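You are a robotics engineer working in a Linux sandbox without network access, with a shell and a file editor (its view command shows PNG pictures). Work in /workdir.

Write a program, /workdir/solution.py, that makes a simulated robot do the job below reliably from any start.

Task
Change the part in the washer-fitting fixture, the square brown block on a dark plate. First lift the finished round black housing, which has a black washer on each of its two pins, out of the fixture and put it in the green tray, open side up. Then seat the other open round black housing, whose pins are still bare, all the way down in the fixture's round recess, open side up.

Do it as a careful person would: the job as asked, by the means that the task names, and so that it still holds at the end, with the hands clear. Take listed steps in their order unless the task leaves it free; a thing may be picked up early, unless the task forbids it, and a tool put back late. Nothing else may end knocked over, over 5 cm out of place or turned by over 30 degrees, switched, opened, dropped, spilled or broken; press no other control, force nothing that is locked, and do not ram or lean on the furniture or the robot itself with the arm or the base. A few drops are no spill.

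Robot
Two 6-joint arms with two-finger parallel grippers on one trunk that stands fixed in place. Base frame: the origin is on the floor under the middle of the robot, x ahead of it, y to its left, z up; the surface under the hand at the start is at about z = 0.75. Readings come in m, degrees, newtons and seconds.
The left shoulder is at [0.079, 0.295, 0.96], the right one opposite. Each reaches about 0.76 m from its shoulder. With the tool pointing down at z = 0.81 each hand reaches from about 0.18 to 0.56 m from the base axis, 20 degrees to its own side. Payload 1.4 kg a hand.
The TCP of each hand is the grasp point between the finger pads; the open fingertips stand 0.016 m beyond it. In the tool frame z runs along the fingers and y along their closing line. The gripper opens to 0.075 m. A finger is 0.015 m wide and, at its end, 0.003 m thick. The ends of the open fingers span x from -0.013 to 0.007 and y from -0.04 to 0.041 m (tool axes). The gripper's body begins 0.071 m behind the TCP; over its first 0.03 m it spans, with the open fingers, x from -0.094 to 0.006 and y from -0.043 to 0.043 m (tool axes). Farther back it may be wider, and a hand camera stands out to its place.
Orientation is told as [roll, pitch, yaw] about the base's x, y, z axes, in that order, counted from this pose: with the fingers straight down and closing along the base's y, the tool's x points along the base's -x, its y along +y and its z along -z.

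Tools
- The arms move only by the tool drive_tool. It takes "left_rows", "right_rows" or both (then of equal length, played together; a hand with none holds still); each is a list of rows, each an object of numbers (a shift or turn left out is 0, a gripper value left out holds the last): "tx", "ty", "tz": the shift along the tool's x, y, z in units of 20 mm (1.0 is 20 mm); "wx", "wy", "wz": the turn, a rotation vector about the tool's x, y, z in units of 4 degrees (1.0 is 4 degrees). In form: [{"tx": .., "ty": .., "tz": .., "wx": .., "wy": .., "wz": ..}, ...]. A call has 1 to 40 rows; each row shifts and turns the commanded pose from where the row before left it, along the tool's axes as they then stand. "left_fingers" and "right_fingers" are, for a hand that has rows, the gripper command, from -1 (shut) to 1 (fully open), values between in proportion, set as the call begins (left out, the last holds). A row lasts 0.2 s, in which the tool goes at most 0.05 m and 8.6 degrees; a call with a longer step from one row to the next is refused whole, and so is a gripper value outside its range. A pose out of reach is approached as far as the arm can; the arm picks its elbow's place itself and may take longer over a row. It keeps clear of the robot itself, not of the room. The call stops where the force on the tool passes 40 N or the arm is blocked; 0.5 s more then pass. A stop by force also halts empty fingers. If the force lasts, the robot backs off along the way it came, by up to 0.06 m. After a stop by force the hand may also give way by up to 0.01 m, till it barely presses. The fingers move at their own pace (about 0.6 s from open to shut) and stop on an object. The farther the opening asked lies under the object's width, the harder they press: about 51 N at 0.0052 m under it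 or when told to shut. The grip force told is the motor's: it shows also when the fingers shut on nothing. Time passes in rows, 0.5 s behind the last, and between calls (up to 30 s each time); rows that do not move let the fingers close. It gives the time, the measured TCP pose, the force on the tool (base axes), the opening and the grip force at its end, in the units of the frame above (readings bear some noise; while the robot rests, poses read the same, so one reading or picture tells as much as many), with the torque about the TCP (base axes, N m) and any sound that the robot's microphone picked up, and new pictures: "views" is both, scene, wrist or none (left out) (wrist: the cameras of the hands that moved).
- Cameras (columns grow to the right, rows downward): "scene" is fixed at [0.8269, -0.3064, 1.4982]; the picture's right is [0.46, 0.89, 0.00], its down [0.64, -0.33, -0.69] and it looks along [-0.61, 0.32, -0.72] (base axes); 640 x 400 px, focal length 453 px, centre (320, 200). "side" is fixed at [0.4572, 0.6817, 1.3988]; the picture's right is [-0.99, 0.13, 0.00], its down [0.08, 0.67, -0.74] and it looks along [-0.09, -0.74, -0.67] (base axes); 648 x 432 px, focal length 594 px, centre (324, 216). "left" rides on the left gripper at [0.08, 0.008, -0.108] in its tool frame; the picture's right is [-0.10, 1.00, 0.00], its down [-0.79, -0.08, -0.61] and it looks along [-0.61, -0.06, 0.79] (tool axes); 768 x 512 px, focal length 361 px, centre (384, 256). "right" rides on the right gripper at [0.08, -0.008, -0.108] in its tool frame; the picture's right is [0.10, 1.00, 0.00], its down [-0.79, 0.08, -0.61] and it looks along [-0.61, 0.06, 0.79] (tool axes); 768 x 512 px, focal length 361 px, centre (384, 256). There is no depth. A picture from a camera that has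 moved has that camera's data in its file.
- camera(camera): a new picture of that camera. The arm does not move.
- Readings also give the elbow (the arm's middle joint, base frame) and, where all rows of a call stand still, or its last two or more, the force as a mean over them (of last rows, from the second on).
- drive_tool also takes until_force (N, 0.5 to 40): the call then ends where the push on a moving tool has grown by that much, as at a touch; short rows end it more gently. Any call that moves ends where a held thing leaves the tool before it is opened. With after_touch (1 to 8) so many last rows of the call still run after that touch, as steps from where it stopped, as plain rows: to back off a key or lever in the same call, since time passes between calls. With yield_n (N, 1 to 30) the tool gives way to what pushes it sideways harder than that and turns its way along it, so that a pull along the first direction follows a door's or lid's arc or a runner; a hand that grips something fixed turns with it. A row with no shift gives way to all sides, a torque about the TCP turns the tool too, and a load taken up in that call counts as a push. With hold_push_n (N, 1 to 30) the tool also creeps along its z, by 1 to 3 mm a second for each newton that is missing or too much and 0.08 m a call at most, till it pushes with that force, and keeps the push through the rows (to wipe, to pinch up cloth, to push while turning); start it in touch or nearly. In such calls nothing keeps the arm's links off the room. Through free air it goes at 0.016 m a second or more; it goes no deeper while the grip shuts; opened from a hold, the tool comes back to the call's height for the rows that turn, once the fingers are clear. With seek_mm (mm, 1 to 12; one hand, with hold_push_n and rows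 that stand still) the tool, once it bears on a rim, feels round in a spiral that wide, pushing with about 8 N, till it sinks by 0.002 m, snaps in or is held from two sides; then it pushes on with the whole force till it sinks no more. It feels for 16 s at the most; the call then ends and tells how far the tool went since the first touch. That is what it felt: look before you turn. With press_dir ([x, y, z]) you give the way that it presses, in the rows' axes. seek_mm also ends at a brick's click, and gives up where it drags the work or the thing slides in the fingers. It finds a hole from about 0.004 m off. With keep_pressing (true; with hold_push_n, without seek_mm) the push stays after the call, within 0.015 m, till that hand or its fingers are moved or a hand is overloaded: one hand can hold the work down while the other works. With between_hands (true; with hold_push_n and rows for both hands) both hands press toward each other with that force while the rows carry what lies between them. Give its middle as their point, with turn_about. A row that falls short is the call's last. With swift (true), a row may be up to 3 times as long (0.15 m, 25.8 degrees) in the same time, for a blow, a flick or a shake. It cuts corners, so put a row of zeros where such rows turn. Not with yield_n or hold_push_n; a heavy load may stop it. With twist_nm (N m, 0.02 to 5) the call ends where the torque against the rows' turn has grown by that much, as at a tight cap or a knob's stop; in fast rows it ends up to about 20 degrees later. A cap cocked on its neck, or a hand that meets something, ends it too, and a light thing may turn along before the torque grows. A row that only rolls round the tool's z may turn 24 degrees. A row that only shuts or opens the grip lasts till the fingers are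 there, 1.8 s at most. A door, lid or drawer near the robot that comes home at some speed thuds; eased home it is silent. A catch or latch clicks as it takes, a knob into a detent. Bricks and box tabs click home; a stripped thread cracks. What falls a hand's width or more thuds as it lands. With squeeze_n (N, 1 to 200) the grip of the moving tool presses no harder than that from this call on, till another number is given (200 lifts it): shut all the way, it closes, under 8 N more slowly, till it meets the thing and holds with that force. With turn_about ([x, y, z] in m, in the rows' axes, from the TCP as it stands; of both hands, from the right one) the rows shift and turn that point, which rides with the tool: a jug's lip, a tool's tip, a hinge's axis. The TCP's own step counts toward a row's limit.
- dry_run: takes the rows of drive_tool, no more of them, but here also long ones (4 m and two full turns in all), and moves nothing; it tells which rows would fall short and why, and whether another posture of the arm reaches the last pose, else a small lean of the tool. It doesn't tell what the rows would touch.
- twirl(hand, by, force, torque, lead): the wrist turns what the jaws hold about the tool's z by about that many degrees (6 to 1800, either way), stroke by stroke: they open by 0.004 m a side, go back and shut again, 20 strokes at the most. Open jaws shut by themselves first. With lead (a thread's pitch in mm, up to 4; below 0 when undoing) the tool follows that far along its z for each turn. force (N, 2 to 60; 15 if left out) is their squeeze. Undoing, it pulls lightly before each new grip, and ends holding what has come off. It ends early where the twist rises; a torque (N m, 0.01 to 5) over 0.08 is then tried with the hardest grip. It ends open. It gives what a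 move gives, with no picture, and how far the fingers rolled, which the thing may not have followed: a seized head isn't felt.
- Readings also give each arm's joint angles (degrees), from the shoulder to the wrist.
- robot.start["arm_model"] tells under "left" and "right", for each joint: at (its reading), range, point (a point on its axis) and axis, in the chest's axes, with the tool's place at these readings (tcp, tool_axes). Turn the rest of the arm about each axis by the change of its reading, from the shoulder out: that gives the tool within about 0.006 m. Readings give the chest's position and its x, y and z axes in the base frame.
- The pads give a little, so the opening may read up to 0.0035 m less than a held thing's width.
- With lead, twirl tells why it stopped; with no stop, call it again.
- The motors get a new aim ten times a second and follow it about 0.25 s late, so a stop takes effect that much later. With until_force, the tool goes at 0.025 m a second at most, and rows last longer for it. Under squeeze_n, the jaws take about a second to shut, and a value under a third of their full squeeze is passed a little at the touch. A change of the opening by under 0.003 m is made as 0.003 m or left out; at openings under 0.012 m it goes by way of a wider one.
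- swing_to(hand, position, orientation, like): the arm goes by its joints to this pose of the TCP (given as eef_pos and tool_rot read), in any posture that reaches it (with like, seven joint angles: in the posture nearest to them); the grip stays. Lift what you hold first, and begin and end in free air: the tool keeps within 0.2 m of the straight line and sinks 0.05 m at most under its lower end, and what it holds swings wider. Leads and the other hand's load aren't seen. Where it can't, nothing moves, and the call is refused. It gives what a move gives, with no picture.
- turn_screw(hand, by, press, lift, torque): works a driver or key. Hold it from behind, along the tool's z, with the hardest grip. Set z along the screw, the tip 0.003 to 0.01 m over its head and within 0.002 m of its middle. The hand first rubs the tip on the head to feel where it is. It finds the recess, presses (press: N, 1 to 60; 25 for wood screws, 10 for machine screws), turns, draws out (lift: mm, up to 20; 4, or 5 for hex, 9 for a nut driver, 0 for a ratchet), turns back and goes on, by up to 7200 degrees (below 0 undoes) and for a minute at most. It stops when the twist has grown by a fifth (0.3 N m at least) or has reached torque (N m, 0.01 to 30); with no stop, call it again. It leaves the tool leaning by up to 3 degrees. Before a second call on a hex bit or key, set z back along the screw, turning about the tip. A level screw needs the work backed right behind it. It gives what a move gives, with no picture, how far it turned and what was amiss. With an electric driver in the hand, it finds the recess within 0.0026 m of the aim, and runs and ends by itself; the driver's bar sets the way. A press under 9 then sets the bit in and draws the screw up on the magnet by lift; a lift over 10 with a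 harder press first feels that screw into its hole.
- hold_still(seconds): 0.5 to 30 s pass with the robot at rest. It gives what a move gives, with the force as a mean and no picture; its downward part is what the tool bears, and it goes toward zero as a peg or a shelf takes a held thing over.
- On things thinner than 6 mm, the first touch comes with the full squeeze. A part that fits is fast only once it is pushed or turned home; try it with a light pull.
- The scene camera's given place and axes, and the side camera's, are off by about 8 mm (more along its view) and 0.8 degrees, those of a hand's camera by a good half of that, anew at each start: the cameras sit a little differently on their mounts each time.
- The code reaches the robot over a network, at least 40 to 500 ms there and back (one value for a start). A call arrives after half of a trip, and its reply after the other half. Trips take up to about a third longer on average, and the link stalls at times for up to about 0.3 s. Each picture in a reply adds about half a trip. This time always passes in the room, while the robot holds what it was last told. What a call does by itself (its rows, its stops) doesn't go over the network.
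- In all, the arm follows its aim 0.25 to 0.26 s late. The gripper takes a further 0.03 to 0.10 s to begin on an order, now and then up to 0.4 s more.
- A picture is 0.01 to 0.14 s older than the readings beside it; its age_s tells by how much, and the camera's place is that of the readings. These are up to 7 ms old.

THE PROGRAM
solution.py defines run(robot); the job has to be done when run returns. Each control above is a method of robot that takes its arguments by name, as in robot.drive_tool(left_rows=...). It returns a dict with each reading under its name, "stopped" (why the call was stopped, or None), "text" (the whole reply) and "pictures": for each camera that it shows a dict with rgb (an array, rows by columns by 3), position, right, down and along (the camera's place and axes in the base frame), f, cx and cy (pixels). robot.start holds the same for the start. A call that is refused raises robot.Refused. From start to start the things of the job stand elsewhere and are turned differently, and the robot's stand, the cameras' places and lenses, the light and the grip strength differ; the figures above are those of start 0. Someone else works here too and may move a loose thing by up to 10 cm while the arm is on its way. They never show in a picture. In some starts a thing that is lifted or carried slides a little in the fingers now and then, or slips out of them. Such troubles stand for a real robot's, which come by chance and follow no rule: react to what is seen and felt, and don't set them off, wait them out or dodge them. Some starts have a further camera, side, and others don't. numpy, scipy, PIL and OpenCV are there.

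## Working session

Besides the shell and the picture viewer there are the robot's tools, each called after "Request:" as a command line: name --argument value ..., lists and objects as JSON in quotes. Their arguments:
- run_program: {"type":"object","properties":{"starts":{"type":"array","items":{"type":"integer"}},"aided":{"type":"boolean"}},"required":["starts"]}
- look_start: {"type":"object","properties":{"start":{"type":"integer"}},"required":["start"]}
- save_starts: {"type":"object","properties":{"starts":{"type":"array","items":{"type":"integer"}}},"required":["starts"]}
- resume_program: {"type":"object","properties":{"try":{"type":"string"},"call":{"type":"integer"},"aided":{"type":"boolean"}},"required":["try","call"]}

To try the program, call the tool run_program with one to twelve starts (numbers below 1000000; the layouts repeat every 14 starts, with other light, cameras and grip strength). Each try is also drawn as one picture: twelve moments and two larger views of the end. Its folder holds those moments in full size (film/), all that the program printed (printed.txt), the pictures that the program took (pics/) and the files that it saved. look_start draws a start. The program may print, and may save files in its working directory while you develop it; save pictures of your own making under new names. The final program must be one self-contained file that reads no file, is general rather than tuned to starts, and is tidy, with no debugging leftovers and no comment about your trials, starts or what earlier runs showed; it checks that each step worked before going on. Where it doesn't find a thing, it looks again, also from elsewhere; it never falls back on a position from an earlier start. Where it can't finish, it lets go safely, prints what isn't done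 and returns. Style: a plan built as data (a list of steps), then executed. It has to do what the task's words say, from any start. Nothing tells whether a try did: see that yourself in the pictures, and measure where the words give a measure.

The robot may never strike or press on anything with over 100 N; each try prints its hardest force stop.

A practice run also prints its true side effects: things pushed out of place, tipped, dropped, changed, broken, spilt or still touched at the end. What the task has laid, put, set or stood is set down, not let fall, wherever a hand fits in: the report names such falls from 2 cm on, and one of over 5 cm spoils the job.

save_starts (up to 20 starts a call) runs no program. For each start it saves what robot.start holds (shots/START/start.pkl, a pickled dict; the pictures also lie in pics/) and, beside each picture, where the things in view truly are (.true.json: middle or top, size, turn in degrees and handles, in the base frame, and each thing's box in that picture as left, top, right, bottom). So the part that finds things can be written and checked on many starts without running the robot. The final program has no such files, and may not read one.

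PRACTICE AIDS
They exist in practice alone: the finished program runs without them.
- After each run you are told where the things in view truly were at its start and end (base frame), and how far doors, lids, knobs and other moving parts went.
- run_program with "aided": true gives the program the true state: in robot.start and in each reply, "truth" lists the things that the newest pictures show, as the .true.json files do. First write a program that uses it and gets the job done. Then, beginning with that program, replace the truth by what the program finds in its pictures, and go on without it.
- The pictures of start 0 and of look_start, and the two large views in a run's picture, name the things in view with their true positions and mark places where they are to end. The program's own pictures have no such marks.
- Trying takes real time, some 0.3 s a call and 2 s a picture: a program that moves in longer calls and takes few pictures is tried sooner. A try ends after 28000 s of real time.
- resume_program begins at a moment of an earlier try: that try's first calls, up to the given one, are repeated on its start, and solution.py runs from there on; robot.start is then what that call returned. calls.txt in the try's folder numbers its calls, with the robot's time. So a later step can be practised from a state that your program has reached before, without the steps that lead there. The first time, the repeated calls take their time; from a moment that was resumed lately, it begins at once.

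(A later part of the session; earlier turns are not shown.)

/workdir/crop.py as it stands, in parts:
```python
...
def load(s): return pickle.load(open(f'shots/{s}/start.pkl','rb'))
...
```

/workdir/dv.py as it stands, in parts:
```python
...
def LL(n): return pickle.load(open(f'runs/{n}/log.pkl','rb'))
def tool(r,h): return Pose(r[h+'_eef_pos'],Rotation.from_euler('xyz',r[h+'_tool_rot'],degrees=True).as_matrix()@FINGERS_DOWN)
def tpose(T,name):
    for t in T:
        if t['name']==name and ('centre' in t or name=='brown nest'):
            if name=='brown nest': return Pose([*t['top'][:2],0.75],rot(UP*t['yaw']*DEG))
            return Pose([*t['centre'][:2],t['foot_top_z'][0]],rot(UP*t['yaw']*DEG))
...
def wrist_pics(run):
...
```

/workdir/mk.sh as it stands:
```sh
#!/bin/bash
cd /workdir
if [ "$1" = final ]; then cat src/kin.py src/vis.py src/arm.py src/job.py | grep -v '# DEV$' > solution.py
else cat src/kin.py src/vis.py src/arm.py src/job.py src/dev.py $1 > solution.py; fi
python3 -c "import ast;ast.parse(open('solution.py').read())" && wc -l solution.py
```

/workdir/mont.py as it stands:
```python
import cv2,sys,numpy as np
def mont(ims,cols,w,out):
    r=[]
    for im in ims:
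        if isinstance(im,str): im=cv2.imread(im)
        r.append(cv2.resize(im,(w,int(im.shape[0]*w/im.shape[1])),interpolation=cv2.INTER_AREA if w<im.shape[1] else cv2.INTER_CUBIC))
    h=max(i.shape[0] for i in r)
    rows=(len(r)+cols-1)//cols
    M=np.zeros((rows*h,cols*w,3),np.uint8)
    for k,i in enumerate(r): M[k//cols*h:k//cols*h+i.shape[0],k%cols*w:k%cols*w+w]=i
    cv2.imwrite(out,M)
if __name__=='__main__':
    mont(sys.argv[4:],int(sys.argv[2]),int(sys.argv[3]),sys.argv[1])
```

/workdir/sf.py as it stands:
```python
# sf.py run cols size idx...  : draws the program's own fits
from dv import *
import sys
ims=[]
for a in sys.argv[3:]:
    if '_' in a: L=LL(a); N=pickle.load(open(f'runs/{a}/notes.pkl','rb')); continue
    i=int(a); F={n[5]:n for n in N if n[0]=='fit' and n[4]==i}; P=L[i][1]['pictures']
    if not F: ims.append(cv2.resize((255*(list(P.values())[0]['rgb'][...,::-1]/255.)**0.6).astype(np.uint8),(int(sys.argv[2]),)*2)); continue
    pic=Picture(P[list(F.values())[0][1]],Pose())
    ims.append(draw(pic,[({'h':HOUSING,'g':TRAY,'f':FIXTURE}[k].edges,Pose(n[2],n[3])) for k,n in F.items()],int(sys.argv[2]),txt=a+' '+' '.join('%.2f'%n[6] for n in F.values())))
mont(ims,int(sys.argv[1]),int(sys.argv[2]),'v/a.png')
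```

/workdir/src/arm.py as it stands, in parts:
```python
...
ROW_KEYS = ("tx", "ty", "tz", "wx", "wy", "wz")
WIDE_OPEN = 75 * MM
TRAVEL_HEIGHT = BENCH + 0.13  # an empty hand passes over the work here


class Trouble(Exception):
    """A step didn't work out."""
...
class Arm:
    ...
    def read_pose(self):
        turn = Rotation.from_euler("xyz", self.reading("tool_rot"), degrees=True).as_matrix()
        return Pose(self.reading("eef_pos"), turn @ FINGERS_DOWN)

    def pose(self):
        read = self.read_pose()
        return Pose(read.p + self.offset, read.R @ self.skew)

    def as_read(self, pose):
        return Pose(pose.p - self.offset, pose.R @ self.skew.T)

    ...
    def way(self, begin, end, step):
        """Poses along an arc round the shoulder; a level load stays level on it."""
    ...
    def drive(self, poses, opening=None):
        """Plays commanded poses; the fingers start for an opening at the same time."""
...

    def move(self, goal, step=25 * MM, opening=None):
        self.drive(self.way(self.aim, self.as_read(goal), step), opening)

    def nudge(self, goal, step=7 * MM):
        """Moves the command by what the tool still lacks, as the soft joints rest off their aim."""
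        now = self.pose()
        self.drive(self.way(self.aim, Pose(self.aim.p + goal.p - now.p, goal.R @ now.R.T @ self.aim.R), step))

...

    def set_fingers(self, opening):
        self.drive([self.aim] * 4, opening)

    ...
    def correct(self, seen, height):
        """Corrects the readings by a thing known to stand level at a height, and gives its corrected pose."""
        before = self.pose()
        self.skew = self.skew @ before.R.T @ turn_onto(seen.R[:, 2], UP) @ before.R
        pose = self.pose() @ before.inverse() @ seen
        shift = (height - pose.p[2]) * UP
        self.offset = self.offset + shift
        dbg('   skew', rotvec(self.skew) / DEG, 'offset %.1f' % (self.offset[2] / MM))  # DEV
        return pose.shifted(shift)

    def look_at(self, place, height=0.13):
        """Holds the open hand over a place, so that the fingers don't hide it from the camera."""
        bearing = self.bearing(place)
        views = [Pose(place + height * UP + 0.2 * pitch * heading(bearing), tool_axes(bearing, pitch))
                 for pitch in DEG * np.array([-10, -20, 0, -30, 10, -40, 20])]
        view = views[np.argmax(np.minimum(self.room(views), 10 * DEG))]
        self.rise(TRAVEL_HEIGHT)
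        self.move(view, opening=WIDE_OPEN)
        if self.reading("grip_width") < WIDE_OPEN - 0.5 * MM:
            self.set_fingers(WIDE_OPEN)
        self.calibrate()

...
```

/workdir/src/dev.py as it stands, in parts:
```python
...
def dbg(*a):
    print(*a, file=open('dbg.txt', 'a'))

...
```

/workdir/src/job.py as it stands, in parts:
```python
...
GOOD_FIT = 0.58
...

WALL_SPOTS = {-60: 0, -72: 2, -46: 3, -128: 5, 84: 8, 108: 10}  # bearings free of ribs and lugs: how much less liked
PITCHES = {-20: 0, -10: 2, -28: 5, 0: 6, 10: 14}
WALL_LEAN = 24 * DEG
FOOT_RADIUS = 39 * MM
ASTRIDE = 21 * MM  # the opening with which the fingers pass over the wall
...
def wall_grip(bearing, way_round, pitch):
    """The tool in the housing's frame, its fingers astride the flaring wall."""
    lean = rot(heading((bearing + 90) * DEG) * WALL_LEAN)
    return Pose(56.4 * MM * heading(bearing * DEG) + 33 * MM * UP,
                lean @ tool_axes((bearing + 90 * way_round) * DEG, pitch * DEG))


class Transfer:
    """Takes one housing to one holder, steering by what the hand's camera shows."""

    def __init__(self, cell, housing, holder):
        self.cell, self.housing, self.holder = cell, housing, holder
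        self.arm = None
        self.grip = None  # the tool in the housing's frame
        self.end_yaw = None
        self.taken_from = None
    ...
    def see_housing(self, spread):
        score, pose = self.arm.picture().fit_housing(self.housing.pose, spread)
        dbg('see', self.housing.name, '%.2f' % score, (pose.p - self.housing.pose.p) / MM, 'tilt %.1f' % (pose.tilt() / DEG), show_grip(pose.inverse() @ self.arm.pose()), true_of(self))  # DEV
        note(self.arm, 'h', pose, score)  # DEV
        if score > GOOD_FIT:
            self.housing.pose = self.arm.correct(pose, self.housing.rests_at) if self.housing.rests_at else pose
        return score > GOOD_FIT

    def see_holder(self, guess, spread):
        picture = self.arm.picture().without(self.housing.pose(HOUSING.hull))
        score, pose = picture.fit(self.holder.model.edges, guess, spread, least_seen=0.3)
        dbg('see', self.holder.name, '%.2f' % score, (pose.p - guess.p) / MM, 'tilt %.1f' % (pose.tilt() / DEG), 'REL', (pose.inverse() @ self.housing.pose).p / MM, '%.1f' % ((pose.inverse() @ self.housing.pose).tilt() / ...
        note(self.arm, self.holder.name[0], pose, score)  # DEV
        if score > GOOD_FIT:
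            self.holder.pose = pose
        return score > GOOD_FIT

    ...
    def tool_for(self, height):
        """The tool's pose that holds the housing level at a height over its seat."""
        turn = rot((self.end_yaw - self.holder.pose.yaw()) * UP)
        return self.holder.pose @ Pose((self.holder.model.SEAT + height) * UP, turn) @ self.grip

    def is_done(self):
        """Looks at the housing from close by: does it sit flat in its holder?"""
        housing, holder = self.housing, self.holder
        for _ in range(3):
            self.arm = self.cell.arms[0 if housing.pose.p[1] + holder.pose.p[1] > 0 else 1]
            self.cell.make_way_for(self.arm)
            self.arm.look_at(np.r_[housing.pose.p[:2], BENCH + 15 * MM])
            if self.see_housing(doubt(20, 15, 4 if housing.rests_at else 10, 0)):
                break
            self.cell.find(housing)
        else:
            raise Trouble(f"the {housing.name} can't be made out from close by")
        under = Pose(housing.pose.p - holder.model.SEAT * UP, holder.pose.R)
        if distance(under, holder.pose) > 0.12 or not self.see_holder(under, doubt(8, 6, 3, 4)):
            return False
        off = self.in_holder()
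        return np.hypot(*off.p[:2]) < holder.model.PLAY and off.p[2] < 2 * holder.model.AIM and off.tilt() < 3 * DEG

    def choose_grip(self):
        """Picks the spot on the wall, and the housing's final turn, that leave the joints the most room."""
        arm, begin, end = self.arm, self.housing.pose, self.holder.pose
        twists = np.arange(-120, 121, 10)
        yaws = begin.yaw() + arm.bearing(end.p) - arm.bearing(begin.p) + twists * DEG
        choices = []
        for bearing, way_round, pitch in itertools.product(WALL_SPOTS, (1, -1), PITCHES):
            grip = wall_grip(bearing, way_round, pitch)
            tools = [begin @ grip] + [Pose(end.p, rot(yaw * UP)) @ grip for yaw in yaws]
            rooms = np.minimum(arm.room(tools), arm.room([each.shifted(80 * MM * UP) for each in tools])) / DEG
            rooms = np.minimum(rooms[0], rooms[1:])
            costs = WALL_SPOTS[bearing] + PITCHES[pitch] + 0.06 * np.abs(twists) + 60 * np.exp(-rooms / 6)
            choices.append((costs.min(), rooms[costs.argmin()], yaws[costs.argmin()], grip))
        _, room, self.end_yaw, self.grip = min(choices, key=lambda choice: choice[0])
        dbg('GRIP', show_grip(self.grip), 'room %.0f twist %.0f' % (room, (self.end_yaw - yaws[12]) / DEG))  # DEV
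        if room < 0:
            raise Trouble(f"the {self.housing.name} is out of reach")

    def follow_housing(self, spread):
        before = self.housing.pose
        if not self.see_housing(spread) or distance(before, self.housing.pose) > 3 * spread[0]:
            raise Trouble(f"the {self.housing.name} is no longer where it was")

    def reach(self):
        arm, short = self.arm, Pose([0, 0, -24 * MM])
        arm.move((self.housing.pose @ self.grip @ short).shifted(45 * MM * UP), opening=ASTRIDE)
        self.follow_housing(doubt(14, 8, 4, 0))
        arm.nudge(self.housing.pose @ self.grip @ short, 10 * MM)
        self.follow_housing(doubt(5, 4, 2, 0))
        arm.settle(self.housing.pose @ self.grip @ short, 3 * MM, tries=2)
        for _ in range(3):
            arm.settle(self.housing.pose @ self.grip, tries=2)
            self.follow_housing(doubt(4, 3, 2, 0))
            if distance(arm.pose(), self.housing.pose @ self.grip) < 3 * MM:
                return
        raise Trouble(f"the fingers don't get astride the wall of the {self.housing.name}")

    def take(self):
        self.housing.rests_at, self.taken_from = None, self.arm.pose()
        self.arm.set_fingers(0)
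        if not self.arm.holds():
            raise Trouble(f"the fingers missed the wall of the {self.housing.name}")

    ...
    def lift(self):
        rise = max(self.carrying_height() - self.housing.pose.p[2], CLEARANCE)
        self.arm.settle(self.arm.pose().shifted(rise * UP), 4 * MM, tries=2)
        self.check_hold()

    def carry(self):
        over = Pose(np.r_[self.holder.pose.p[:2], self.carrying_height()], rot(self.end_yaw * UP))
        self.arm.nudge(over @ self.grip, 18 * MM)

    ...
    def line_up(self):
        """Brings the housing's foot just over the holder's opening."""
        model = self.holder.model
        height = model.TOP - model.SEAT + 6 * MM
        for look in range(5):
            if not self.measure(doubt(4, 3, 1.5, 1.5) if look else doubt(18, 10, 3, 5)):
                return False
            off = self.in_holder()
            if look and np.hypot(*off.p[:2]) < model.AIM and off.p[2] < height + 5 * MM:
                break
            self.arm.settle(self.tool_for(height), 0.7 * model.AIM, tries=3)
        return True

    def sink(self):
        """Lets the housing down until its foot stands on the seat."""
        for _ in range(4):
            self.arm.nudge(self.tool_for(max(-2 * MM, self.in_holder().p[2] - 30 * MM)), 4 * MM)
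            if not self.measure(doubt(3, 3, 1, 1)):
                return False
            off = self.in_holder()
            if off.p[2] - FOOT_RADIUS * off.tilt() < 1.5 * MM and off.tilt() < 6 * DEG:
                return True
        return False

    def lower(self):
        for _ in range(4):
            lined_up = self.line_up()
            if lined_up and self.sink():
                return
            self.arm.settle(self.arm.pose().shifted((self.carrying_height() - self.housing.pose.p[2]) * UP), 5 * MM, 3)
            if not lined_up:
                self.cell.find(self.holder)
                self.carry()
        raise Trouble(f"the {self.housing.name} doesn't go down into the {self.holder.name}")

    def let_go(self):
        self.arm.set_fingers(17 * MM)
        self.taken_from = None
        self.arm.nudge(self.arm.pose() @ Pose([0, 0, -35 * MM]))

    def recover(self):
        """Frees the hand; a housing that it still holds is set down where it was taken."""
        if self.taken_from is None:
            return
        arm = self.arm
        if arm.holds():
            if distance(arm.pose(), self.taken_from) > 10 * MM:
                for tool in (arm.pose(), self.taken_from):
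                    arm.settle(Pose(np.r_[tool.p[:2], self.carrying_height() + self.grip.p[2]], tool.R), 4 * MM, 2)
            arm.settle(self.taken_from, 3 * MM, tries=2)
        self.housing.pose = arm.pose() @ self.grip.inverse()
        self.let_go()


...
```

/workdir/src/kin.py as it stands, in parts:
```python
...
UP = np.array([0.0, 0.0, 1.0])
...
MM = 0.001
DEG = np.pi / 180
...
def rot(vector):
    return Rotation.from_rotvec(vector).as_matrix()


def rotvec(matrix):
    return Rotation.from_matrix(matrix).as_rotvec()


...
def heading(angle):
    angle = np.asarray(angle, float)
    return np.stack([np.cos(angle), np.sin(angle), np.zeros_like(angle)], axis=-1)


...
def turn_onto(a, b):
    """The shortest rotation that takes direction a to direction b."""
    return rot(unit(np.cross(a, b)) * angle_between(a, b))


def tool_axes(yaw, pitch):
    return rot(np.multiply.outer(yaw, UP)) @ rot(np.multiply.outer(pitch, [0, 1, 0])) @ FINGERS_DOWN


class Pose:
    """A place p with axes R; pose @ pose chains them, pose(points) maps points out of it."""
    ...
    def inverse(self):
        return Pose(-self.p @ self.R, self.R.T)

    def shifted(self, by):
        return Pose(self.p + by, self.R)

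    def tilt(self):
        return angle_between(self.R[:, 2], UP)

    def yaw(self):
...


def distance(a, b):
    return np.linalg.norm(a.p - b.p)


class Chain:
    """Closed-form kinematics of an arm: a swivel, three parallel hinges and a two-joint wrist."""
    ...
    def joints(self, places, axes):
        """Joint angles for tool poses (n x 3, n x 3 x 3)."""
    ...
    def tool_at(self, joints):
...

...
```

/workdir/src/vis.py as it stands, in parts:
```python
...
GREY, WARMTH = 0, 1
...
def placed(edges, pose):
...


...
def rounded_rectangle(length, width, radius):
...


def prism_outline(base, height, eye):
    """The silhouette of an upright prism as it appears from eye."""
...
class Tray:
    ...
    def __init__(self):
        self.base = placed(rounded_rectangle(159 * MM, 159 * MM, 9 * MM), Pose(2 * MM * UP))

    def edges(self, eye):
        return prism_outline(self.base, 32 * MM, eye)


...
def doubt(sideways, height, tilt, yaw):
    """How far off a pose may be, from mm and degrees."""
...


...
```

```bash
cd /workdir && cat > ed.py <<'E'
def sub(f,*pairs):
    s=open('/workdir/src/'+f).read()
    for a,b in zip(pairs[::2],pairs[1::2]):
        assert s.count(a)==1,(s.count(a),a)
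        s=s.replace(a,b)
    open('/workdir/src/'+f,'w').write(s)
def span(f,a,b,new):
    s=open('/workdir/src/'+f).read(); i=s.index(a); j=s.index(b,i) if b else len(s)
    open('/workdir/src/'+f,'w').write(s[:i]+new+s[j:])
E
python3 - <<'E'
from ed import *
sub('vis.py','''placed(rounded_rectangle(159 * MM, 159 * MM, 9 * MM), Pose(2 * MM * UP))''','''rounded_rectangle(159.3 * MM, 159.3 * MM, 8.6 * MM)''',
'''        return prism_outline(self.base, 32 * MM, eye)
''','''        outline = prism_outline(self.base, 34.6 * MM, eye)
        outline[outline[:, 2] == 0, 6] = GREY  # at its foot the tray takes on the bench's colour
        return outline
''')
span('arm.py','    def move(','    def set_fingers','''    def move(self, goal, step=7 * MM, opening=None):
        """Goes to a pose. Each joint's command leads by what its friction and the load hold it back."""
        poses = [self.aim, self.read_pose(), *self.way(self.read_pose(), self.as_read(goal), step)]
        aimed, *path = self.chain.joints(np.array([each.p for each in poses]), np.array([each.R for each in poses]))
        lead = np.clip(aimed - path[0], -FRICTION - MOST_SAG, FRICTION + MOST_SAG)
        aims = []
        for before, after in zip(path, path[1:]):
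            needed = np.where(after > before, np.maximum(lead, FRICTION), np.minimum(lead, -FRICTION))
            lead += np.minimum(np.abs(after - before) / (0.2 * DEG), 1) * (needed - lead)
            aims.append(self.chain.tool_at(after + lead))
        self.drive(aims, opening)

    def settle(self, goal, tolerance, step=7 * MM):
        for _ in range(3):
            self.move(goal, step)
            if distance(goal, self.pose()) < tolerance:
                return

    def rise(self, height):
        lacking = height - self.pose().p[2]
        if lacking > 15 * MM:
            self.move(self.pose().shifted(lacking * UP), 15 * MM)

''')
sub('arm.py','''        self.skew = self.skew @ before.R.T @ turn_onto(seen.R[:, 2], UP) @ before.R
''','''        self.skew = rot(rotvec(self.read_pose().R.T @ turn_onto(seen.R[:, 2], UP) @ before.R))
''','self.move(view, opening=WIDE_OPEN)','self.move(view, 25 * MM, WIDE_OPEN)',
'WIDE_OPEN = 75 * MM\n','WIDE_OPEN = 75 * MM\nFRICTION = DEG * np.array([0.19, 0.64, 0.38, 0.3, 0.25, 0.2])  # how far each joint trails its command\nMOST_SAG = 1.2 * DEG\n')
span('job.py','WALL_SPOTS =','WALL_LEAN','''WALL_SPOTS = {-45.5: 0, 94: 3, -130: 20}  # bearings between the ribs and lugs: how much less liked
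PITCHES = {-12: 0, -20: 3, -4: 4, -28: 12, 6: 14}
''')
span('job.py','    lean = rot(heading((bearing + 90)','class Transfer','''    bearing -= 5 * way_round  # the fingers are wider to one side
    lean = rot(heading((bearing + 90) * DEG) * WALL_LEAN)
    return Pose(58 * MM * heading(bearing * DEG) + 34 * MM * UP,
                lean @ tool_axes((bearing + 90 * way_round) * DEG, pitch * DEG))


''')
sub('job.py','''            costs = WALL_SPOTS[bearing] + PITCHES[pitch] + 0.06 * np.abs(twists) + 60 * np.exp(-rooms / 6)
''','''            off_corner = np.cos(2 * (yaws + bearing * DEG - end.yaw())) ** 2  # the camera needs a corner in view
            costs = (WALL_SPOTS[bearing] + PITCHES[pitch] + 0.06 * np.abs(twists) + 12 * off_corner
                     + 60 * np.exp(-rooms / 6))
''')
span('job.py','    def reach(self)','    def take(','''    def steer_to(self, tool, tolerance):
        """Brings the hand to a pose in the housing's frame, within a tolerance along the tool's axes."""
        for _ in range(3):
            self.arm.settle(self.housing.pose @ tool, 2 * MM)
            self.follow_housing(doubt(5, 4, 2, 0))
            if np.all(np.abs(self.arm.pose().inverse()(self.housing.pose(tool.p))) < MM * np.array(tolerance)):
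                return
        raise Trouble(f"the fingers don't get astride the wall of the {self.housing.name}")

    def reach(self):
        short = self.grip @ Pose([0, 0, -30 * MM])
        self.arm.move((self.housing.pose @ short).shifted(35 * MM * UP), 25 * MM, ASTRIDE)
        self.follow_housing(doubt(14, 8, 4, 0))
        self.correct_readings()
        self.steer_to(short, (5, 3, 6))
        self.housing.rests_at, self.taken_from = None, self.housing.pose @ self.grip
        self.steer_to(self.grip, (6, 3.5, 3))

''')
sub('job.py','''        self.housing.rests_at, self.taken_from = None, self.arm.pose()
''','',
'''            self.housing.pose = self.arm.correct(pose, self.housing.rests_at) if self.housing.rests_at else pose
        return score > GOOD_FIT
''','''            self.housing.pose = pose
        return score > GOOD_FIT

    def correct_readings(self):
        housing = self.housing
        if housing.rests_at and housing.pose.tilt() < 10 * DEG and abs(housing.pose.p[2] - housing.rests_at) < 0.04:
            housing.pose = self.arm.correct(housing.pose, housing.rests_at)
''','''        under = Pose(housing.pose.p''','''        self.correct_readings()
        under = Pose(housing.pose.p''',
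'least_seen=0.3','least_seen=0.2',
'4 * MM, tries=2)\n        self.check_hold','4 * MM)\n        self.check_hold',
'self.arm.nudge(over @ self.grip','self.arm.move(over @ self.grip',
'0.7 * model.AIM, tries=3)','model.AIM)','self.arm.nudge(self.tool_for(max','self.arm.move(self.tool_for(max','* UP), 5 * MM, 3)','* UP), 5 * MM)','self.arm.nudge(self.arm.pose() @','self.arm.move(self.arm.pose() @','4 * MM, 2)','4 * MM)','3 * MM, tries=2)','3 * MM)')
E
grep -n nudge src/*.py | grep -v "e[0-9].py"; ./mk.sh
```

```text
991 solution.py
```

Request:
run_program --starts '[0,1]' --aided true

```text
start 0: the program ran to its end; ended at 412 s after 212 calls; force stops 0; side effects: none; picture: runs/009_start0/film.png
truly, at the start (base frame, m): fully fitted round housing middle [0.52, 0.069, 0.8], turned -90.0 degrees; pass tray top [0.347, -0.189, 0.754], turned 40.0 degrees; empty round housing middle [0.33, 0.255, 0.775], turned 21.0 degrees; brown nest top [0.52, 0.07, 0.775], turned -90.0 degrees; rubber washer middle [0.541, 0.099, 0.81], turned -90.0 degrees; pass tray middle [0.347, -0.189, 0.77], turned 40.0 degrees; rubber washer middle [0.541, 0.049, 0.81], turned -90.0 degrees; brown nest fixture middle [0.523, 0.066, 0.769], turned -90.0 degrees; tablet button middle [0.63, 0.342, 0.761], slid to -0.0 (shut 0.0, open 0.001); tablet middle [0.596, 0.446, 0.799], turned -9.0 degrees; housing cover middle [0.595, -0.14, 0.765], turned -90.0 degrees
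truly, at the end (base frame, m): fully fitted round housing middle [0.518, 0.068, 0.8], turned -86.0 degrees; pass tray top [0.347, -0.189, 0.754], turned 40.0 degrees; empty round housing middle [0.33, 0.255, 0.775], turned 21.0 degrees; brown nest top [0.519, 0.069, 0.775], turned -90.0 degrees; rubber washer middle [0.54, 0.048, 0.81], turned -86.0 degrees; brown nest fixture middle [0.522, 0.066, 0.769], turned -90.0 degrees; rubber washer middle [0.537, 0.099, 0.81], turned -86.0 degrees; pass tray middle [0.347, -0.189, 0.77], turned 40.0 degrees; housing cover middle [0.595, -0.14, 0.765], turned -90.0 degrees; tablet middle [0.596, 0.446, 0.799], turned -9.0 degrees; tablet button middle [0.63, 0.342, 0.761], slid to -0.0 (shut 0.0, open 0.001)
truly, parts that move: tablet button slides from 0 (shut) to 1 (open) mm: -0 at the start, -0 to -0 on the way, -0 at the end; console power switch turns from 0 (shut) to 50 (open) degrees: 50 at the start, 50 to 50 on the way, 50 at the end; inspect button slides from 0 (shut) to 3 (open) mm: -0 at the start, -0 to -0 on the way, -0 at the end
Trying to put the finished housing in the green tray: the finished housing doesn't go down into the green tray.
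Trying to put the finished housing in the green tray: the finished housing doesn't go down into the green tray.
Trying to put the finished housing in the green tray: the finished housing doesn't go down into the green tray.
Trying to put the finished housing in the green tray: the fingers don't get astride the wall of the finished housing.
Trying to put the finished housing in the green tray: the fingers don't get astride the wall of the finished housing.
Trying to put the finished housing in the green tray: the fingers don't get astride the wall of the finished housing.
Not done: put the finished housing in the green tray; seat the bare housing in the fixture.
Trying to take the hands clear: row 1 steps farther than a row can; nothing moved.
Trying to take the hands clear: row 1 steps farther than a row can; nothing moved.
Trying to take the hands clear: row 1 steps farther than a row can; nothing moved.
Trying to take the hands clear: row 1 steps farther than a row can; nothing moved.
Trying to take the hands clear: row 1 steps farther than a row can; nothing moved.
Trying to take the hands clear: row 1 steps farther than a row can; nothing moved.

start 1: the program ran to its end; ended at 154 s after 85 calls; force stops 0; side effects: none; picture: runs/009_start1/film.png
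truly, at the start (base frame, m): fully fitted round housing middle [0.57, 0.069, 0.8], turned -90.0 degrees; pass tray top [0.462, -0.191, 0.754], turned -25.0 degrees; empty round housing middle [0.426, 0.338, 0.775], turned -73.0 degrees; brown nest top [0.57, 0.07, 0.775], turned -90.0 degrees; pass tray middle [0.462, -0.191, 0.77], turned -25.0 degrees; rubber washer middle [0.591, 0.099, 0.81], turned -90.0 degrees; rubber washer middle [0.591, 0.049, 0.81], turned -90.0 degrees; brown nest fixture middle [0.573, 0.066, 0.769], turned -90.0 degrees; housing cover middle [0.645, -0.14, 0.765], turned -90.0 degrees; tablet middle [0.646, 0.446, 0.799], turned -9.0 degrees; tablet button middle [0.68, 0.342, 0.761], slid to -0.0 (shut 0.0, open 0.001)
truly, at the end (base frame, m): fully fitted round housing middle [0.47, -0.177, 0.779], turned -33.0 degrees; pass tray top [0.463, -0.19, 0.754], turned -25.0 degrees; empty round housing middle [0.57, 0.07, 0.8], turned -98.0 degrees; brown nest top [0.57, 0.07, 0.775], turned -90.0 degrees; pass tray middle [0.463, -0.19, 0.77], turned -25.0 degrees; rubber washer middle [0.456, -0.143, 0.789], turned -33.0 degrees; rubber washer middle [0.499, -0.171, 0.789], turned -33.0 degrees; tablet middle [0.646, 0.446, 0.799], turned -9.0 degrees
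truly, parts that move: tablet button slides from 0 (shut) to 1 (open) mm: -0 at the start, -0 to -0 on the way, -0 at the end; console power switch turns from 0 (shut) to 50 (open) degrees: 50 at the start, 50 to 50 on the way, 50 at the end; black box lid turns from 0 (shut) to 170 (open) degrees: -0 at the start, -0 to -0 on the way, -0 at the end; green button slides from 0 (shut) to 3 (open) mm: -0 at the start, -0 to -0 on the way, -0 at the end
Trying to seat the bare housing in the fixture: the bare housing is no longer where it was.
The part is changed.
```

```bash
cd /workdir && cat > lg.sh <<'E'
#!/bin/bash
sed -e 's/finished housing/FH/;s/bare housing/BH/;s/green tray/tray/;s/  */ /g;s/\[ /[/g;s/ \]/]/g' runs/$1/dbg.txt | cut -c1-150
E
chmod +x lg.sh; ./lg.sh 009_start0 | sed -n '17,62p'; echo;  ./lg.sh 009_start1 | grep -v '^ #' | sed -n '14,200p'
```

```text
calibrate 0.87 [8.5 3.8 -2.6] [0.3 0.1 -0.]
see FH 0.83 [6. -2.4 4.3] tilt 1.4 r 70.9 z 119.9 phi -57 lean 1.1 pitch -19.3 TRUE 173 258 low 25 tilt 0
 skew [1. 0.9 -0.4] offset -3.3
-- choose_grip
GRIP r 58.0 z 34.0 phi -40 lean 24.0 pitch -12.0 room 15 twist -120
-- reach
 #7 r t 24.1 [479. 13.4 873.6] [-23.7, -11.5, 145.1] F [5.1, 3.0, -0.9] w 0.0215 0.0 
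see FH 0.84 [5.9 3.7 4.8] tilt 2.6 r 71.4 z 93.9 phi -36 lean 21.6 pitch -11.7 TRUE 173 258 low 25 tilt 0
 skew [-1.6 0.8 0.2] offset -4.7
 #9 r t 27.1 [480.6 14. 841.1] [-26.0, -11.6, 145.6] F [0.0, 1.1, 1.0] w 0.0215 0.1 
see FH 0.86 [-0.3 -0.3 -1.4] tilt 0.0 r 69.6 z 62.8 phi -35 lean 23.9 pitch -12.0 TRUE 173 258 low 25 tilt 0
 #11 r t 30.1 [483.2 26.4 813.] [-26.2, -11.7, 145.9] F [-5.1, -3.6, 1.5] w 0.0215 0.1 
see FH 0.84 [-1.7 3.1 -0.3] tilt 0.1 r 59.5 z 34.9 phi -37 lean 24.1 pitch -12.1 TRUE 173 258 low 25 tilt 0
-- take
 #13 r t 32.9 [483.7 26.5 813.1] [-26.2, -11.4, 145.6] F [-3.7, -3.6, 0.0] w 0.0034 50.8 
-- lift
 #14 r t 34.7 [479.5 23.3 836.8] [-24.5, -12.0, 145.2] F [-0.3, -1.1, -3.1] w 0.0034 51.1 
 #15 r t 35.9 [483.7 26.7 849.] [-26.2, -11.4, 145.5] F [2.5, 1.5, -2.5] w 0.0034 51.2 
see FH 0.86 [-1.5 3. -0.7] tilt 0.5 r 59.3 z 35.0 phi -37 lean 23.7 pitch -11.4 TRUE 173 258 low 60 tilt 0
-- carry
 #17 r t 43.2 [322.1 -123.9 843.4] [-25.7, -10.4, 10.5] F [-3.7, -4.6, -0.9] w 0.0034 51.4 
-- lower
see FH 0.87 [-0.1 0.2 0.2] tilt 0.8 r 59.1 z 34.8 phi -37 lean 23.7 pitch -11.5 TRUE -12 5 low 58 tilt 3
see tray 0.69 [-7.1 -5.9 8.9] tilt 4.0 REL [7.7 4.6 44.7] 3.7 TRUE -12 5 low 58 tilt 3
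 #19 r t 46.0 [319.5 -133. 845.5] [-21.5, -10.4, 9.9] F [1.9, 3.1, -1.3] w 0.0034 51.6 
see FH 0.87 [0. -0.1 -0.] tilt 4.2 r 59.1 z 34.9 phi -37 lean 23.7 pitch -11.5 TRUE -16 -4 low 57 tilt 2
see tray 0.65 [0.6 -0.9 0.6] tilt 3.6 REL [1.4 2.1 42.2] 0.6 TRUE -16 -4 low 57 tilt 2
 #21 r t 50.0 [318.3 -132.3 811.6] [-21.5, -10.4, 9.8] F [-0.6, 0.1, 0.6] w 0.0034 50.7 
see FH 0.84 [-0. -0.1 -0.1] tilt 4.2 r 59.1 z 35.0 phi -37 lean 23.6 pitch -11.6 TRUE -16 -4 low 24 tilt 2
see tray 0.27 [-1.1 -1.5 -0.5] tilt 2.8 REL [2. 1.7 8.6] 1.4 TRUE -16 -4 low 24 tilt 2
 #23 r t 53.5 [317.2 -132.8 848.8] [-21.7, -10.1, 9.8] F [-0.4, -1.1, -3.2] w 0.0034 51.0 
see FH 0.87 [0. 0.2 0.2] tilt 4.1 r 59.0 z 34.8 phi -37 lean 23.7 pitch -11.5 TRUE -18 -5 low 61 tilt 1
see tray 0.63 [-0.6 1.2 0.3] tilt 2.8 REL [-0.9 2. 45.5] 1.3 TRUE -18 -5 low 61 tilt 1
 #25 r t 56.0 [317.1 -133. 846.6] [-23.0, -10.4, 10.2] F [-1.1, -2.2, 1.2] w 0.0034 51.0 
see FH 0.87 [0. -0. -0.] tilt 2.8 r 59.0 z 34.8 phi -37 lean 23.7 pitch -11.5 TRUE -17 -5 low 62 tilt 0
see tray 0.70 [-0.9 -0.4 0.3] tilt 2.8 REL [-0.3 0.6 44.3] 0.2 TRUE -17 -5 low 62 tilt 0
 #27 r t 60.0 [318.2 -130.9 814.5] [-22.8, -10.7, 10.2] F [-0.3, -1.1, 0.8] w 0.0034 50.9 
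see FH 0.85 [0.1 -0.2 -0.2] tilt 2.9 r 59.2 z 35.0 phi -37 lean 23.6 pitch -11.6 TRUE -16 -3 low 29 tilt 1
see tray 0.40 [-1.2 -2.4 -0.3] tilt 2.9 REL [4. 0.9 12.1] 0.4 TRUE -16 -3 low 29 tilt 1
 #29 r t 63.8 [318.9 -130.7 847.8] [-22.8, -10.8, 10.1] F [0.9, -0.3, -3.0] w 0.0034 51.4 
see FH 0.87 [-0. 0.2 0.1] tilt 2.9 r 59.1 z 34.8 phi -37 lean 23.7 pitch -11.5 TRUE -16 -3 low 62 tilt 1
see tray 0.69 [-1.8 -0.2 2.8] tilt 4.3 REL [5.2 0.9 42.4] 1.4 TRUE -16 -3 low 62 tilt 1
 #31 r t 66.5 [317. -134.7 850.9] [-20.9, -11.3, 9.7] F [4.5, 5.9, -1.2] w 0.0034 51.2 
see FH 0.88 [-0. 0. 0.] tilt 4.8 r 59.0 z 34.8 phi -37 lean 23.7 pitch -11.5 TRUE -19 -5 low 61 tilt 2
see tray 0.64 [-0.1 -1.6 0.2] tilt 4.6 REL [3.4 1.5 43.4] 0.2 TRUE -19 -5 low 61 tilt 2
 #33 r t 70.5 [315.2 -134.5 817.9] [-20.9, -11.3, 9.8] F [-1.4, -0.9, -0.3] w 0.0034 51.1 

find BH 0.73 [446.4 331.6 750.] tilt 1.8
calibrate 0.86 [-4.5 -5.5 0.3] [0.1 -0.4 0.1]
see FH 0.83 [-8.9 13.6 20.] tilt 4.6 r 101.5 z 109.3 phi -45 lean -0.0 pitch -25.4 TRUE 108 260 low 25 tilt 0
 skew [-0.1 4.6 0.1] offset -11.7
-- choose_grip
GRIP r 58.0 z 34.0 phi -50 lean 24.0 pitch -12.0 room 30 twist 80
-- reach
see FH 0.80 [-0.6 16.6 9.5] tilt 6.2 r 72.6 z 89.1 phi -52 lean 18.5 pitch -15.9 TRUE 108 260 low 25 tilt 0
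 skew [4.2 1.1 -2.6] offset -14.5
see FH 0.84 [0.9 -2.5 -0.3] tilt 0.4 r 68.3 z 59.8 phi -57 lean 23.9 pitch -11.4 TRUE 108 260 low 25 tilt 0
see FH 0.86 [0.6 -0.2 -0.4] tilt 0.5 r 58.9 z 34.5 phi -52 lean 23.6 pitch -11.9 TRUE 108 260 low 25 tilt 0
-- take
-- lift
see FH 0.85 [1.9 -0.5 -0.2] tilt 0.6 r 58.9 z 34.6 phi -51 lean 23.7 pitch -12.3 TRUE 109 259 low 59 tilt 0
-- carry
-- lower
see FH 0.86 [-0. 0. 0.1] tilt 0.7 r 58.9 z 34.6 phi -51 lean 23.6 pitch -12.3 TRUE 11 4 low 65 tilt 6
see tray 0.73 [3.5 0.6 -17.6] tilt 4.7 REL [1.6 -10. 70.] 4.1 TRUE 11 4 low 65 tilt 6
see FH 0.84 [-0.3 0.1 -0.1] tilt 4.7 r 59.0 z 34.7 phi -51 lean 23.6 pitch -12.3 TRUE 11 11 low 39 tilt 3
see tray 0.75 [-1.6 4.8 2.7] tilt 5.4 REL [1.5 -4.4 40.8] 0.8 TRUE 11 11 low 39 tilt 3
see FH 0.84 [-0. -0. -0.] tilt 6.0 r 59.0 z 34.7 phi -51 lean 23.6 pitch -12.3 TRUE 12 15 low 45 tilt 2
see tray 0.76 [0.1 -2.2 1.] tilt 5.4 REL [1. 2.1 45.1] 0.6 TRUE 12 15 low 45 tilt 2
see FH 0.79 [0.2 0.4 -0.3] tilt 5.5 r 59.3 z 35.2 phi -52 lean 23.3 pitch -12.2 TRUE 8 13 low 11 tilt 3
see tray 0.59 [-0.3 4.9 -1.8] tilt 5.3 REL [-1.1 -6.1 11.1] 0.6 TRUE 8 13 low 11 tilt 3
see FH 0.81 [-0.1 -0.3 0.] tilt 5.4 r 59.2 z 34.9 phi -51 lean 23.6 pitch -12.2 TRUE 7 13 low 1 tilt 3
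see tray 0.74 [-5.4 -3.3 -2.] tilt 7.1 REL [0.2 3. 4.3] 2.1 TRUE 7 13 low 1 tilt 3
-- let_go
calibrate 0.85 [-4.5 -5.6 0.3] [0.1 -0.5 -0.]
see FH 0.75 [11.6 -2.1 10.2] tilt 5.9 r 39.3 z 148.9 phi -122 lean 5.3 pitch -6.4 TRUE 7 13 low 4 tilt 0
see tray 0.98 [-3.4 -13.2 0.8] tilt 5.7 REL [-1.7 13.3 3.9] 0.5 TRUE 7 13 low 4 tilt 0
calibrate 0.82 [2.4 4. -12.3] [-0.3 -0.3 0.1]
see BH 0.85 [-25.3 -3.3 -2.] tilt 3.7 r 16.5 z 145.1 phi -74 lean 3.1 pitch -11.4 TRUE -144 268 low 0 tilt 0
 skew [-3.3 -1.5 0.6] offset 1.4
-- choose_grip
GRIP r 58.0 z 34.0 phi -50 lean 24.0 pitch -12.0 room 11 twist 0
-- reach
see BH 0.69 [56.6 -16.4 0.4] tilt 1.3 r 108.3 z 92.9 phi -85 lean 25.1 pitch -12.3 TRUE -80 253 low 0 tilt 0
TROUBLE the BH is no longer where it was
calibrate 0.85 [2.4 4. -12.4] [-0.4 -0.2 0.1]
see BH 0.80 [7.7 3.1 0.6] tilt 0.5 r 43.1 z 143.1 phi -106 lean 0.3 pitch -9.8 TRUE -80 253 low 0 tilt 0
 skew [-3.7 -1.5 0.7] offset 0.4
-- choose_grip
GRIP r 58.0 z 34.0 phi -50 lean 24.0 pitch -12.0 room 21 twist 0
-- reach
see BH 0.80 [0.5 -1. -5.6] tilt 1.0 r 71.2 z 101.1 phi -54 lean 24.1 pitch -10.9 TRUE -80 253 low 0 tilt 0
 skew [-4.1 -0.6 1.1] offset 5.6
see BH 0.83 [-0.3 1.7 -1.3] tilt 0.2 r 70.5 z 61.1 phi -54 lean 24.2 pitch -11.8 TRUE -80 253 low 0 tilt 0
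see BH 0.83 [0.5 -0.4 -0.1] tilt 0.5 r 57.9 z 35.0 phi -51 lean 23.9 pitch -11.7 TRUE -80 253 low 0 tilt 0
-- take
-- lift
see BH 0.82 [3. -0.1 -0.3] tilt 1.0 r 59.1 z 34.9 phi -52 lean 23.3 pitch -12.1 TRUE -82 254 low 51 tilt 1
-- carry
-- lower
see BH 0.84 [0. -0.1 0.1] tilt 0.9 r 59.2 z 34.8 phi -52 lean 23.5 pitch -12.0 TRUE 4 -7 low 48 tilt 2
see fixture 0.92 [-7.1 4.6 6.2] tilt 1.0 REL [3.2 -5.5 49.8] 1.5 TRUE 4 -7 low 48 tilt 2
see BH 0.83 [-0.1 0.2 0.] tilt 0.9 r 59.1 z 34.7 phi -52 lean 23.5 pitch -11.8 TRUE -3 0 low 39 tilt 1
see fixture 0.86 [0.6 1.5 -0.] tilt 1.3 REL [-3.6 0.7 39.3] 0.6 TRUE -3 0 low 39 tilt 1
see BH 0.83 [-0.1 -0. -0.1] tilt 1.2 r 59.1 z 34.6 phi -52 lean 23.6 pitch -11.8 TRUE -1 0 low 44 tilt 1
see fixture 0.88 [0.3 0.3 0.5] tilt 1.4 REL [-1.1 0.3 43.8] 0.5 TRUE -1 0 low 44 tilt 1
see BH 0.82 [0.2 0.1 0.4] tilt 2.3 r 59.1 z 34.7 phi -52 lean 23.2 pitch -11.9 TRUE 3 3 low 34 tilt 2
see fixture 0.87 [-0.4 0.1 -1.4] tilt 1.3 REL [4.2 3. 36.4] 1.8 TRUE 3 3 low 34 tilt 2
see BH 0.83 [0.3 0.3 0.7] tilt 2.5 r 59.1 z 34.7 phi -51 lean 22.5 pitch -11.9 TRUE 4 2 low 33 tilt 3
see fixture 0.88 [-0.8 -1.1 -1.1] tilt 1.3 REL [4.9 3.2 36.1] 2.7 TRUE 4 2 low 33 tilt 3
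see BH 0.83 [0. 0.1 0.1] tilt 2.3 r 59.1 z 34.7 phi -52 lean 22.4 pitch -11.9 TRUE 6 2 low 33 tilt 2
see fixture 0.90 [0.2 0.4 -0.4] tilt 1.5 REL [7.2 1.9 36.3] 2.5 TRUE 6 2 low 33 tilt 2
see BH 0.83 [0. 0.1 0.3] tilt 2.5 r 59.1 z 34.7 phi -52 lean 22.1 pitch -11.9 TRUE 6 2 low 33 tilt 3
see fixture 0.89 [-0. -0.1 -0.1] tilt 1.4 REL [7.3 2.3 36.3] 2.6 TRUE 6 2 low 33 tilt 3
see BH 0.83 [-0.6 -0.4 -1.1] tilt 2.0 r 59.1 z 34.6 phi -52 lean 23.3 pitch -12.1 TRUE 6 2 low 53 tilt 1
see fixture 0.88 [1.1 -1.8 2.9] tilt 1.3 REL [6.2 2.6 53.7] 0.8 TRUE 6 2 low 53 tilt 1
see BH 0.83 [-0. -0.1 -0.2] tilt 1.3 r 59.1 z 34.7 phi -52 lean 23.4 pitch -12.1 TRUE 1 -1 low 43 tilt 0
see fixture 0.89 [-1.2 0.2 -0.5] tilt 1.3 REL [0.8 -0.4 42.8] 0.2 TRUE 1 -1 low 43 tilt 0
see BH 0.84 [0. 0. -0.] tilt 1.0 r 59.1 z 34.7 phi -52 lean 23.4 pitch -12.1 TRUE 0 0 low 25 tilt 0
see fixture 0.89 [-0.2 0.5 -0.9] tilt 1.3 REL [-0.1 0.8 25.2] 0.4 TRUE 0 0 low 25 tilt 0
-- let_go
calibrate 0.82 [2.3 4. -12.2] [-0.4 -0.2 0.]
see BH 0.81 [-1.6 1.4 4.7] tilt 0.6 r 68.7 z 111.7 phi -109 lean -0.2 pitch -20.4 TRUE 0 0 low 25 tilt 0
see fixture 0.94 [0.4 -1.1 -0.4] tilt 0.4 REL [-0.5 1.1 25.4] 0.4 TRUE 0 0 low 25 tilt 0
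-- park
-- park
```

```bash
cd /workdir && cat > jo.py <<'E'
from dv import *
from scipy.optimize import least_squares
import sys
def data(run,h):
    L=LL(run); N=pickle.load(open(f'runs/{run}/notes.pkl','rb')); D=[]; g=wrist_pics(run); M=None
    for n in N:
        if n[0]!='fit' or n[1]!=h or n[5]!='h' or n[6]<0.7: continue
        r=L[n[4]][1]
        if M is None: pic,_,T=g(n[4],h); M=T.inverse()@pic.camera
        rel=M@Pose(n[2],n[3]); P=tool(r,h)@rel
        G=min([x for x in (tpose(r['truth'],k) for k in ('empty round housing','fully fitted round housing')) if x],key=lambda G:distance(G,P))
        t=min([t for t in r['truth'] if 'round housing' in t['name']],key=lambda t:np.linalg.norm(t['centre']-P.p))
        D.append((n[4],tool(r,h),rel,np.array(t['centre']),t['yaw'],t['tilt'],r[h+'_grip_width']<0.01))
    return Chain(L[0][1],h),D
if __name__=='__main__':
 for run,h in (('009_start0','right'),('009_start1','right'),('009_start1','left'),('007_start0','right'),('007_start1','right')):
    C,D=data(run,h)
    def res(x):
        o=[]
        for i,T,rel,c,yaw,tilt,held in D:
            P=C.tool_at(C.joints(T.p[None],T.R[None])[0]+x[:6]*DEG)@Pose(x[9:12]*MM,rot(x[6:9]*DEG))@rel
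            tl=rotvec(turn_onto(UP,P.R[:,2]))[:2]/DEG
            if held or tilt: tl=[np.linalg.norm(tl)-tilt,0]
            o.append(np.r_[(P([0,0,0.025])-c)/MM,tl,((P.yaw()/DEG-yaw+180)%360-180)])
        return np.array(o)
    x=least_squares(lambda x:np.r_[(res(x)/[1.5,1.5,1.5,.4,.4,.7]).ravel(),x/np.r_[[3]*6,[1]*3,[1]*3]],np.zeros(12),loss='soft_l1').x
    print(run,h,len(D),x,'rms0',np.sqrt((res(x*0)**2).mean(0)),'rms',np.sqrt((res(x)**2).mean(0)))
    if run=='009_start1' and h=='right':
        for d,r in zip(D,res(x)): print(d[0],d[-1],r)
E
python3 jo.py; python3 sf.py 3 600 009_start0 18 22 28
```

```text
009_start0 right 67 [ 0.1  0.8 -0.7  0.7  1.4  0.7 -0.3 -0.  -0.  -1.8  0.2 -0.3] rms0 [3.4 3.4 3.7 1.3 0.2 0.7] rms [0.7 0.9 0.8 0.3 0.2 0.3]
009_start1 right 11 [-1.1  3.1 -4.2  5.5 -1.  -0.3  0.3 -0.1 -0.7 -5.5  1.3  1.4] rms0 [ 2.7 10.5 13.7  2.5  2.7  0.3] rms [1.  2.5 2.1 0.2 0.2 0.3]
6 False [-1.1  4.4  2.6  0.1 -0.3 -0.1]
8 False [-2.3  1.6  1.9  0.   0.2  0. ]
12 False [ 0.1  0.2  0.1 -0.2  0.2 -0.3]
14 False [ 0.2 -0.2 -0.9 -0.2  0.1 -0.3]
18 True [ 1.5  0.1  2.1  0.3  0.  -0. ]
20 True [-0.6 -4.7 -1.6  0.3  0.  -0.6]
24 True [-0.4 -1.5 -0.7  0.1  0.  -0.2]
26 True [-0.  -0.7 -0.3  0.1  0.   0. ]
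28 True [ 0.  -3.4 -3.1 -0.2  0.   0.5]
30 True [-0.4 -0.5 -3.8 -0.   0.  -0.3]
35 False [-1.   3.1  2.9 -0.   0.3 -0.2]
009_start1 left 17 [ 1.9 -0.6  0.8 -1.4  3.7 -0.5 -0.3 -0.3  0.   0.2  0.  -0.4] rms0 [2.9 6.6 9.8 3.2 1.3 1.2] rms [0.4 0.7 1.2 0.5 0.1 0.3]
007_start0 right 34 [-0.   0.7 -0.6  0.6  1.2  0.7 -0.3  0.3 -0.2 -1.5  0.4  0.3] rms0 [2.1 3.9 3.8 1.3 0.4 1. ] rms [0.9 1.3 1.  0.2 0.3 0.3]
007_start1 right 33 [-1.5  3.1 -4.3  5.6 -0.7 -1.4 -0.8 -0.   0.  -0.5 -0.2  0.5] rms0 [29.2 29.6 21.3  3.   4.2  0.7] rms [27.8 21.8 17.4  0.7  1.6  0.6]
```

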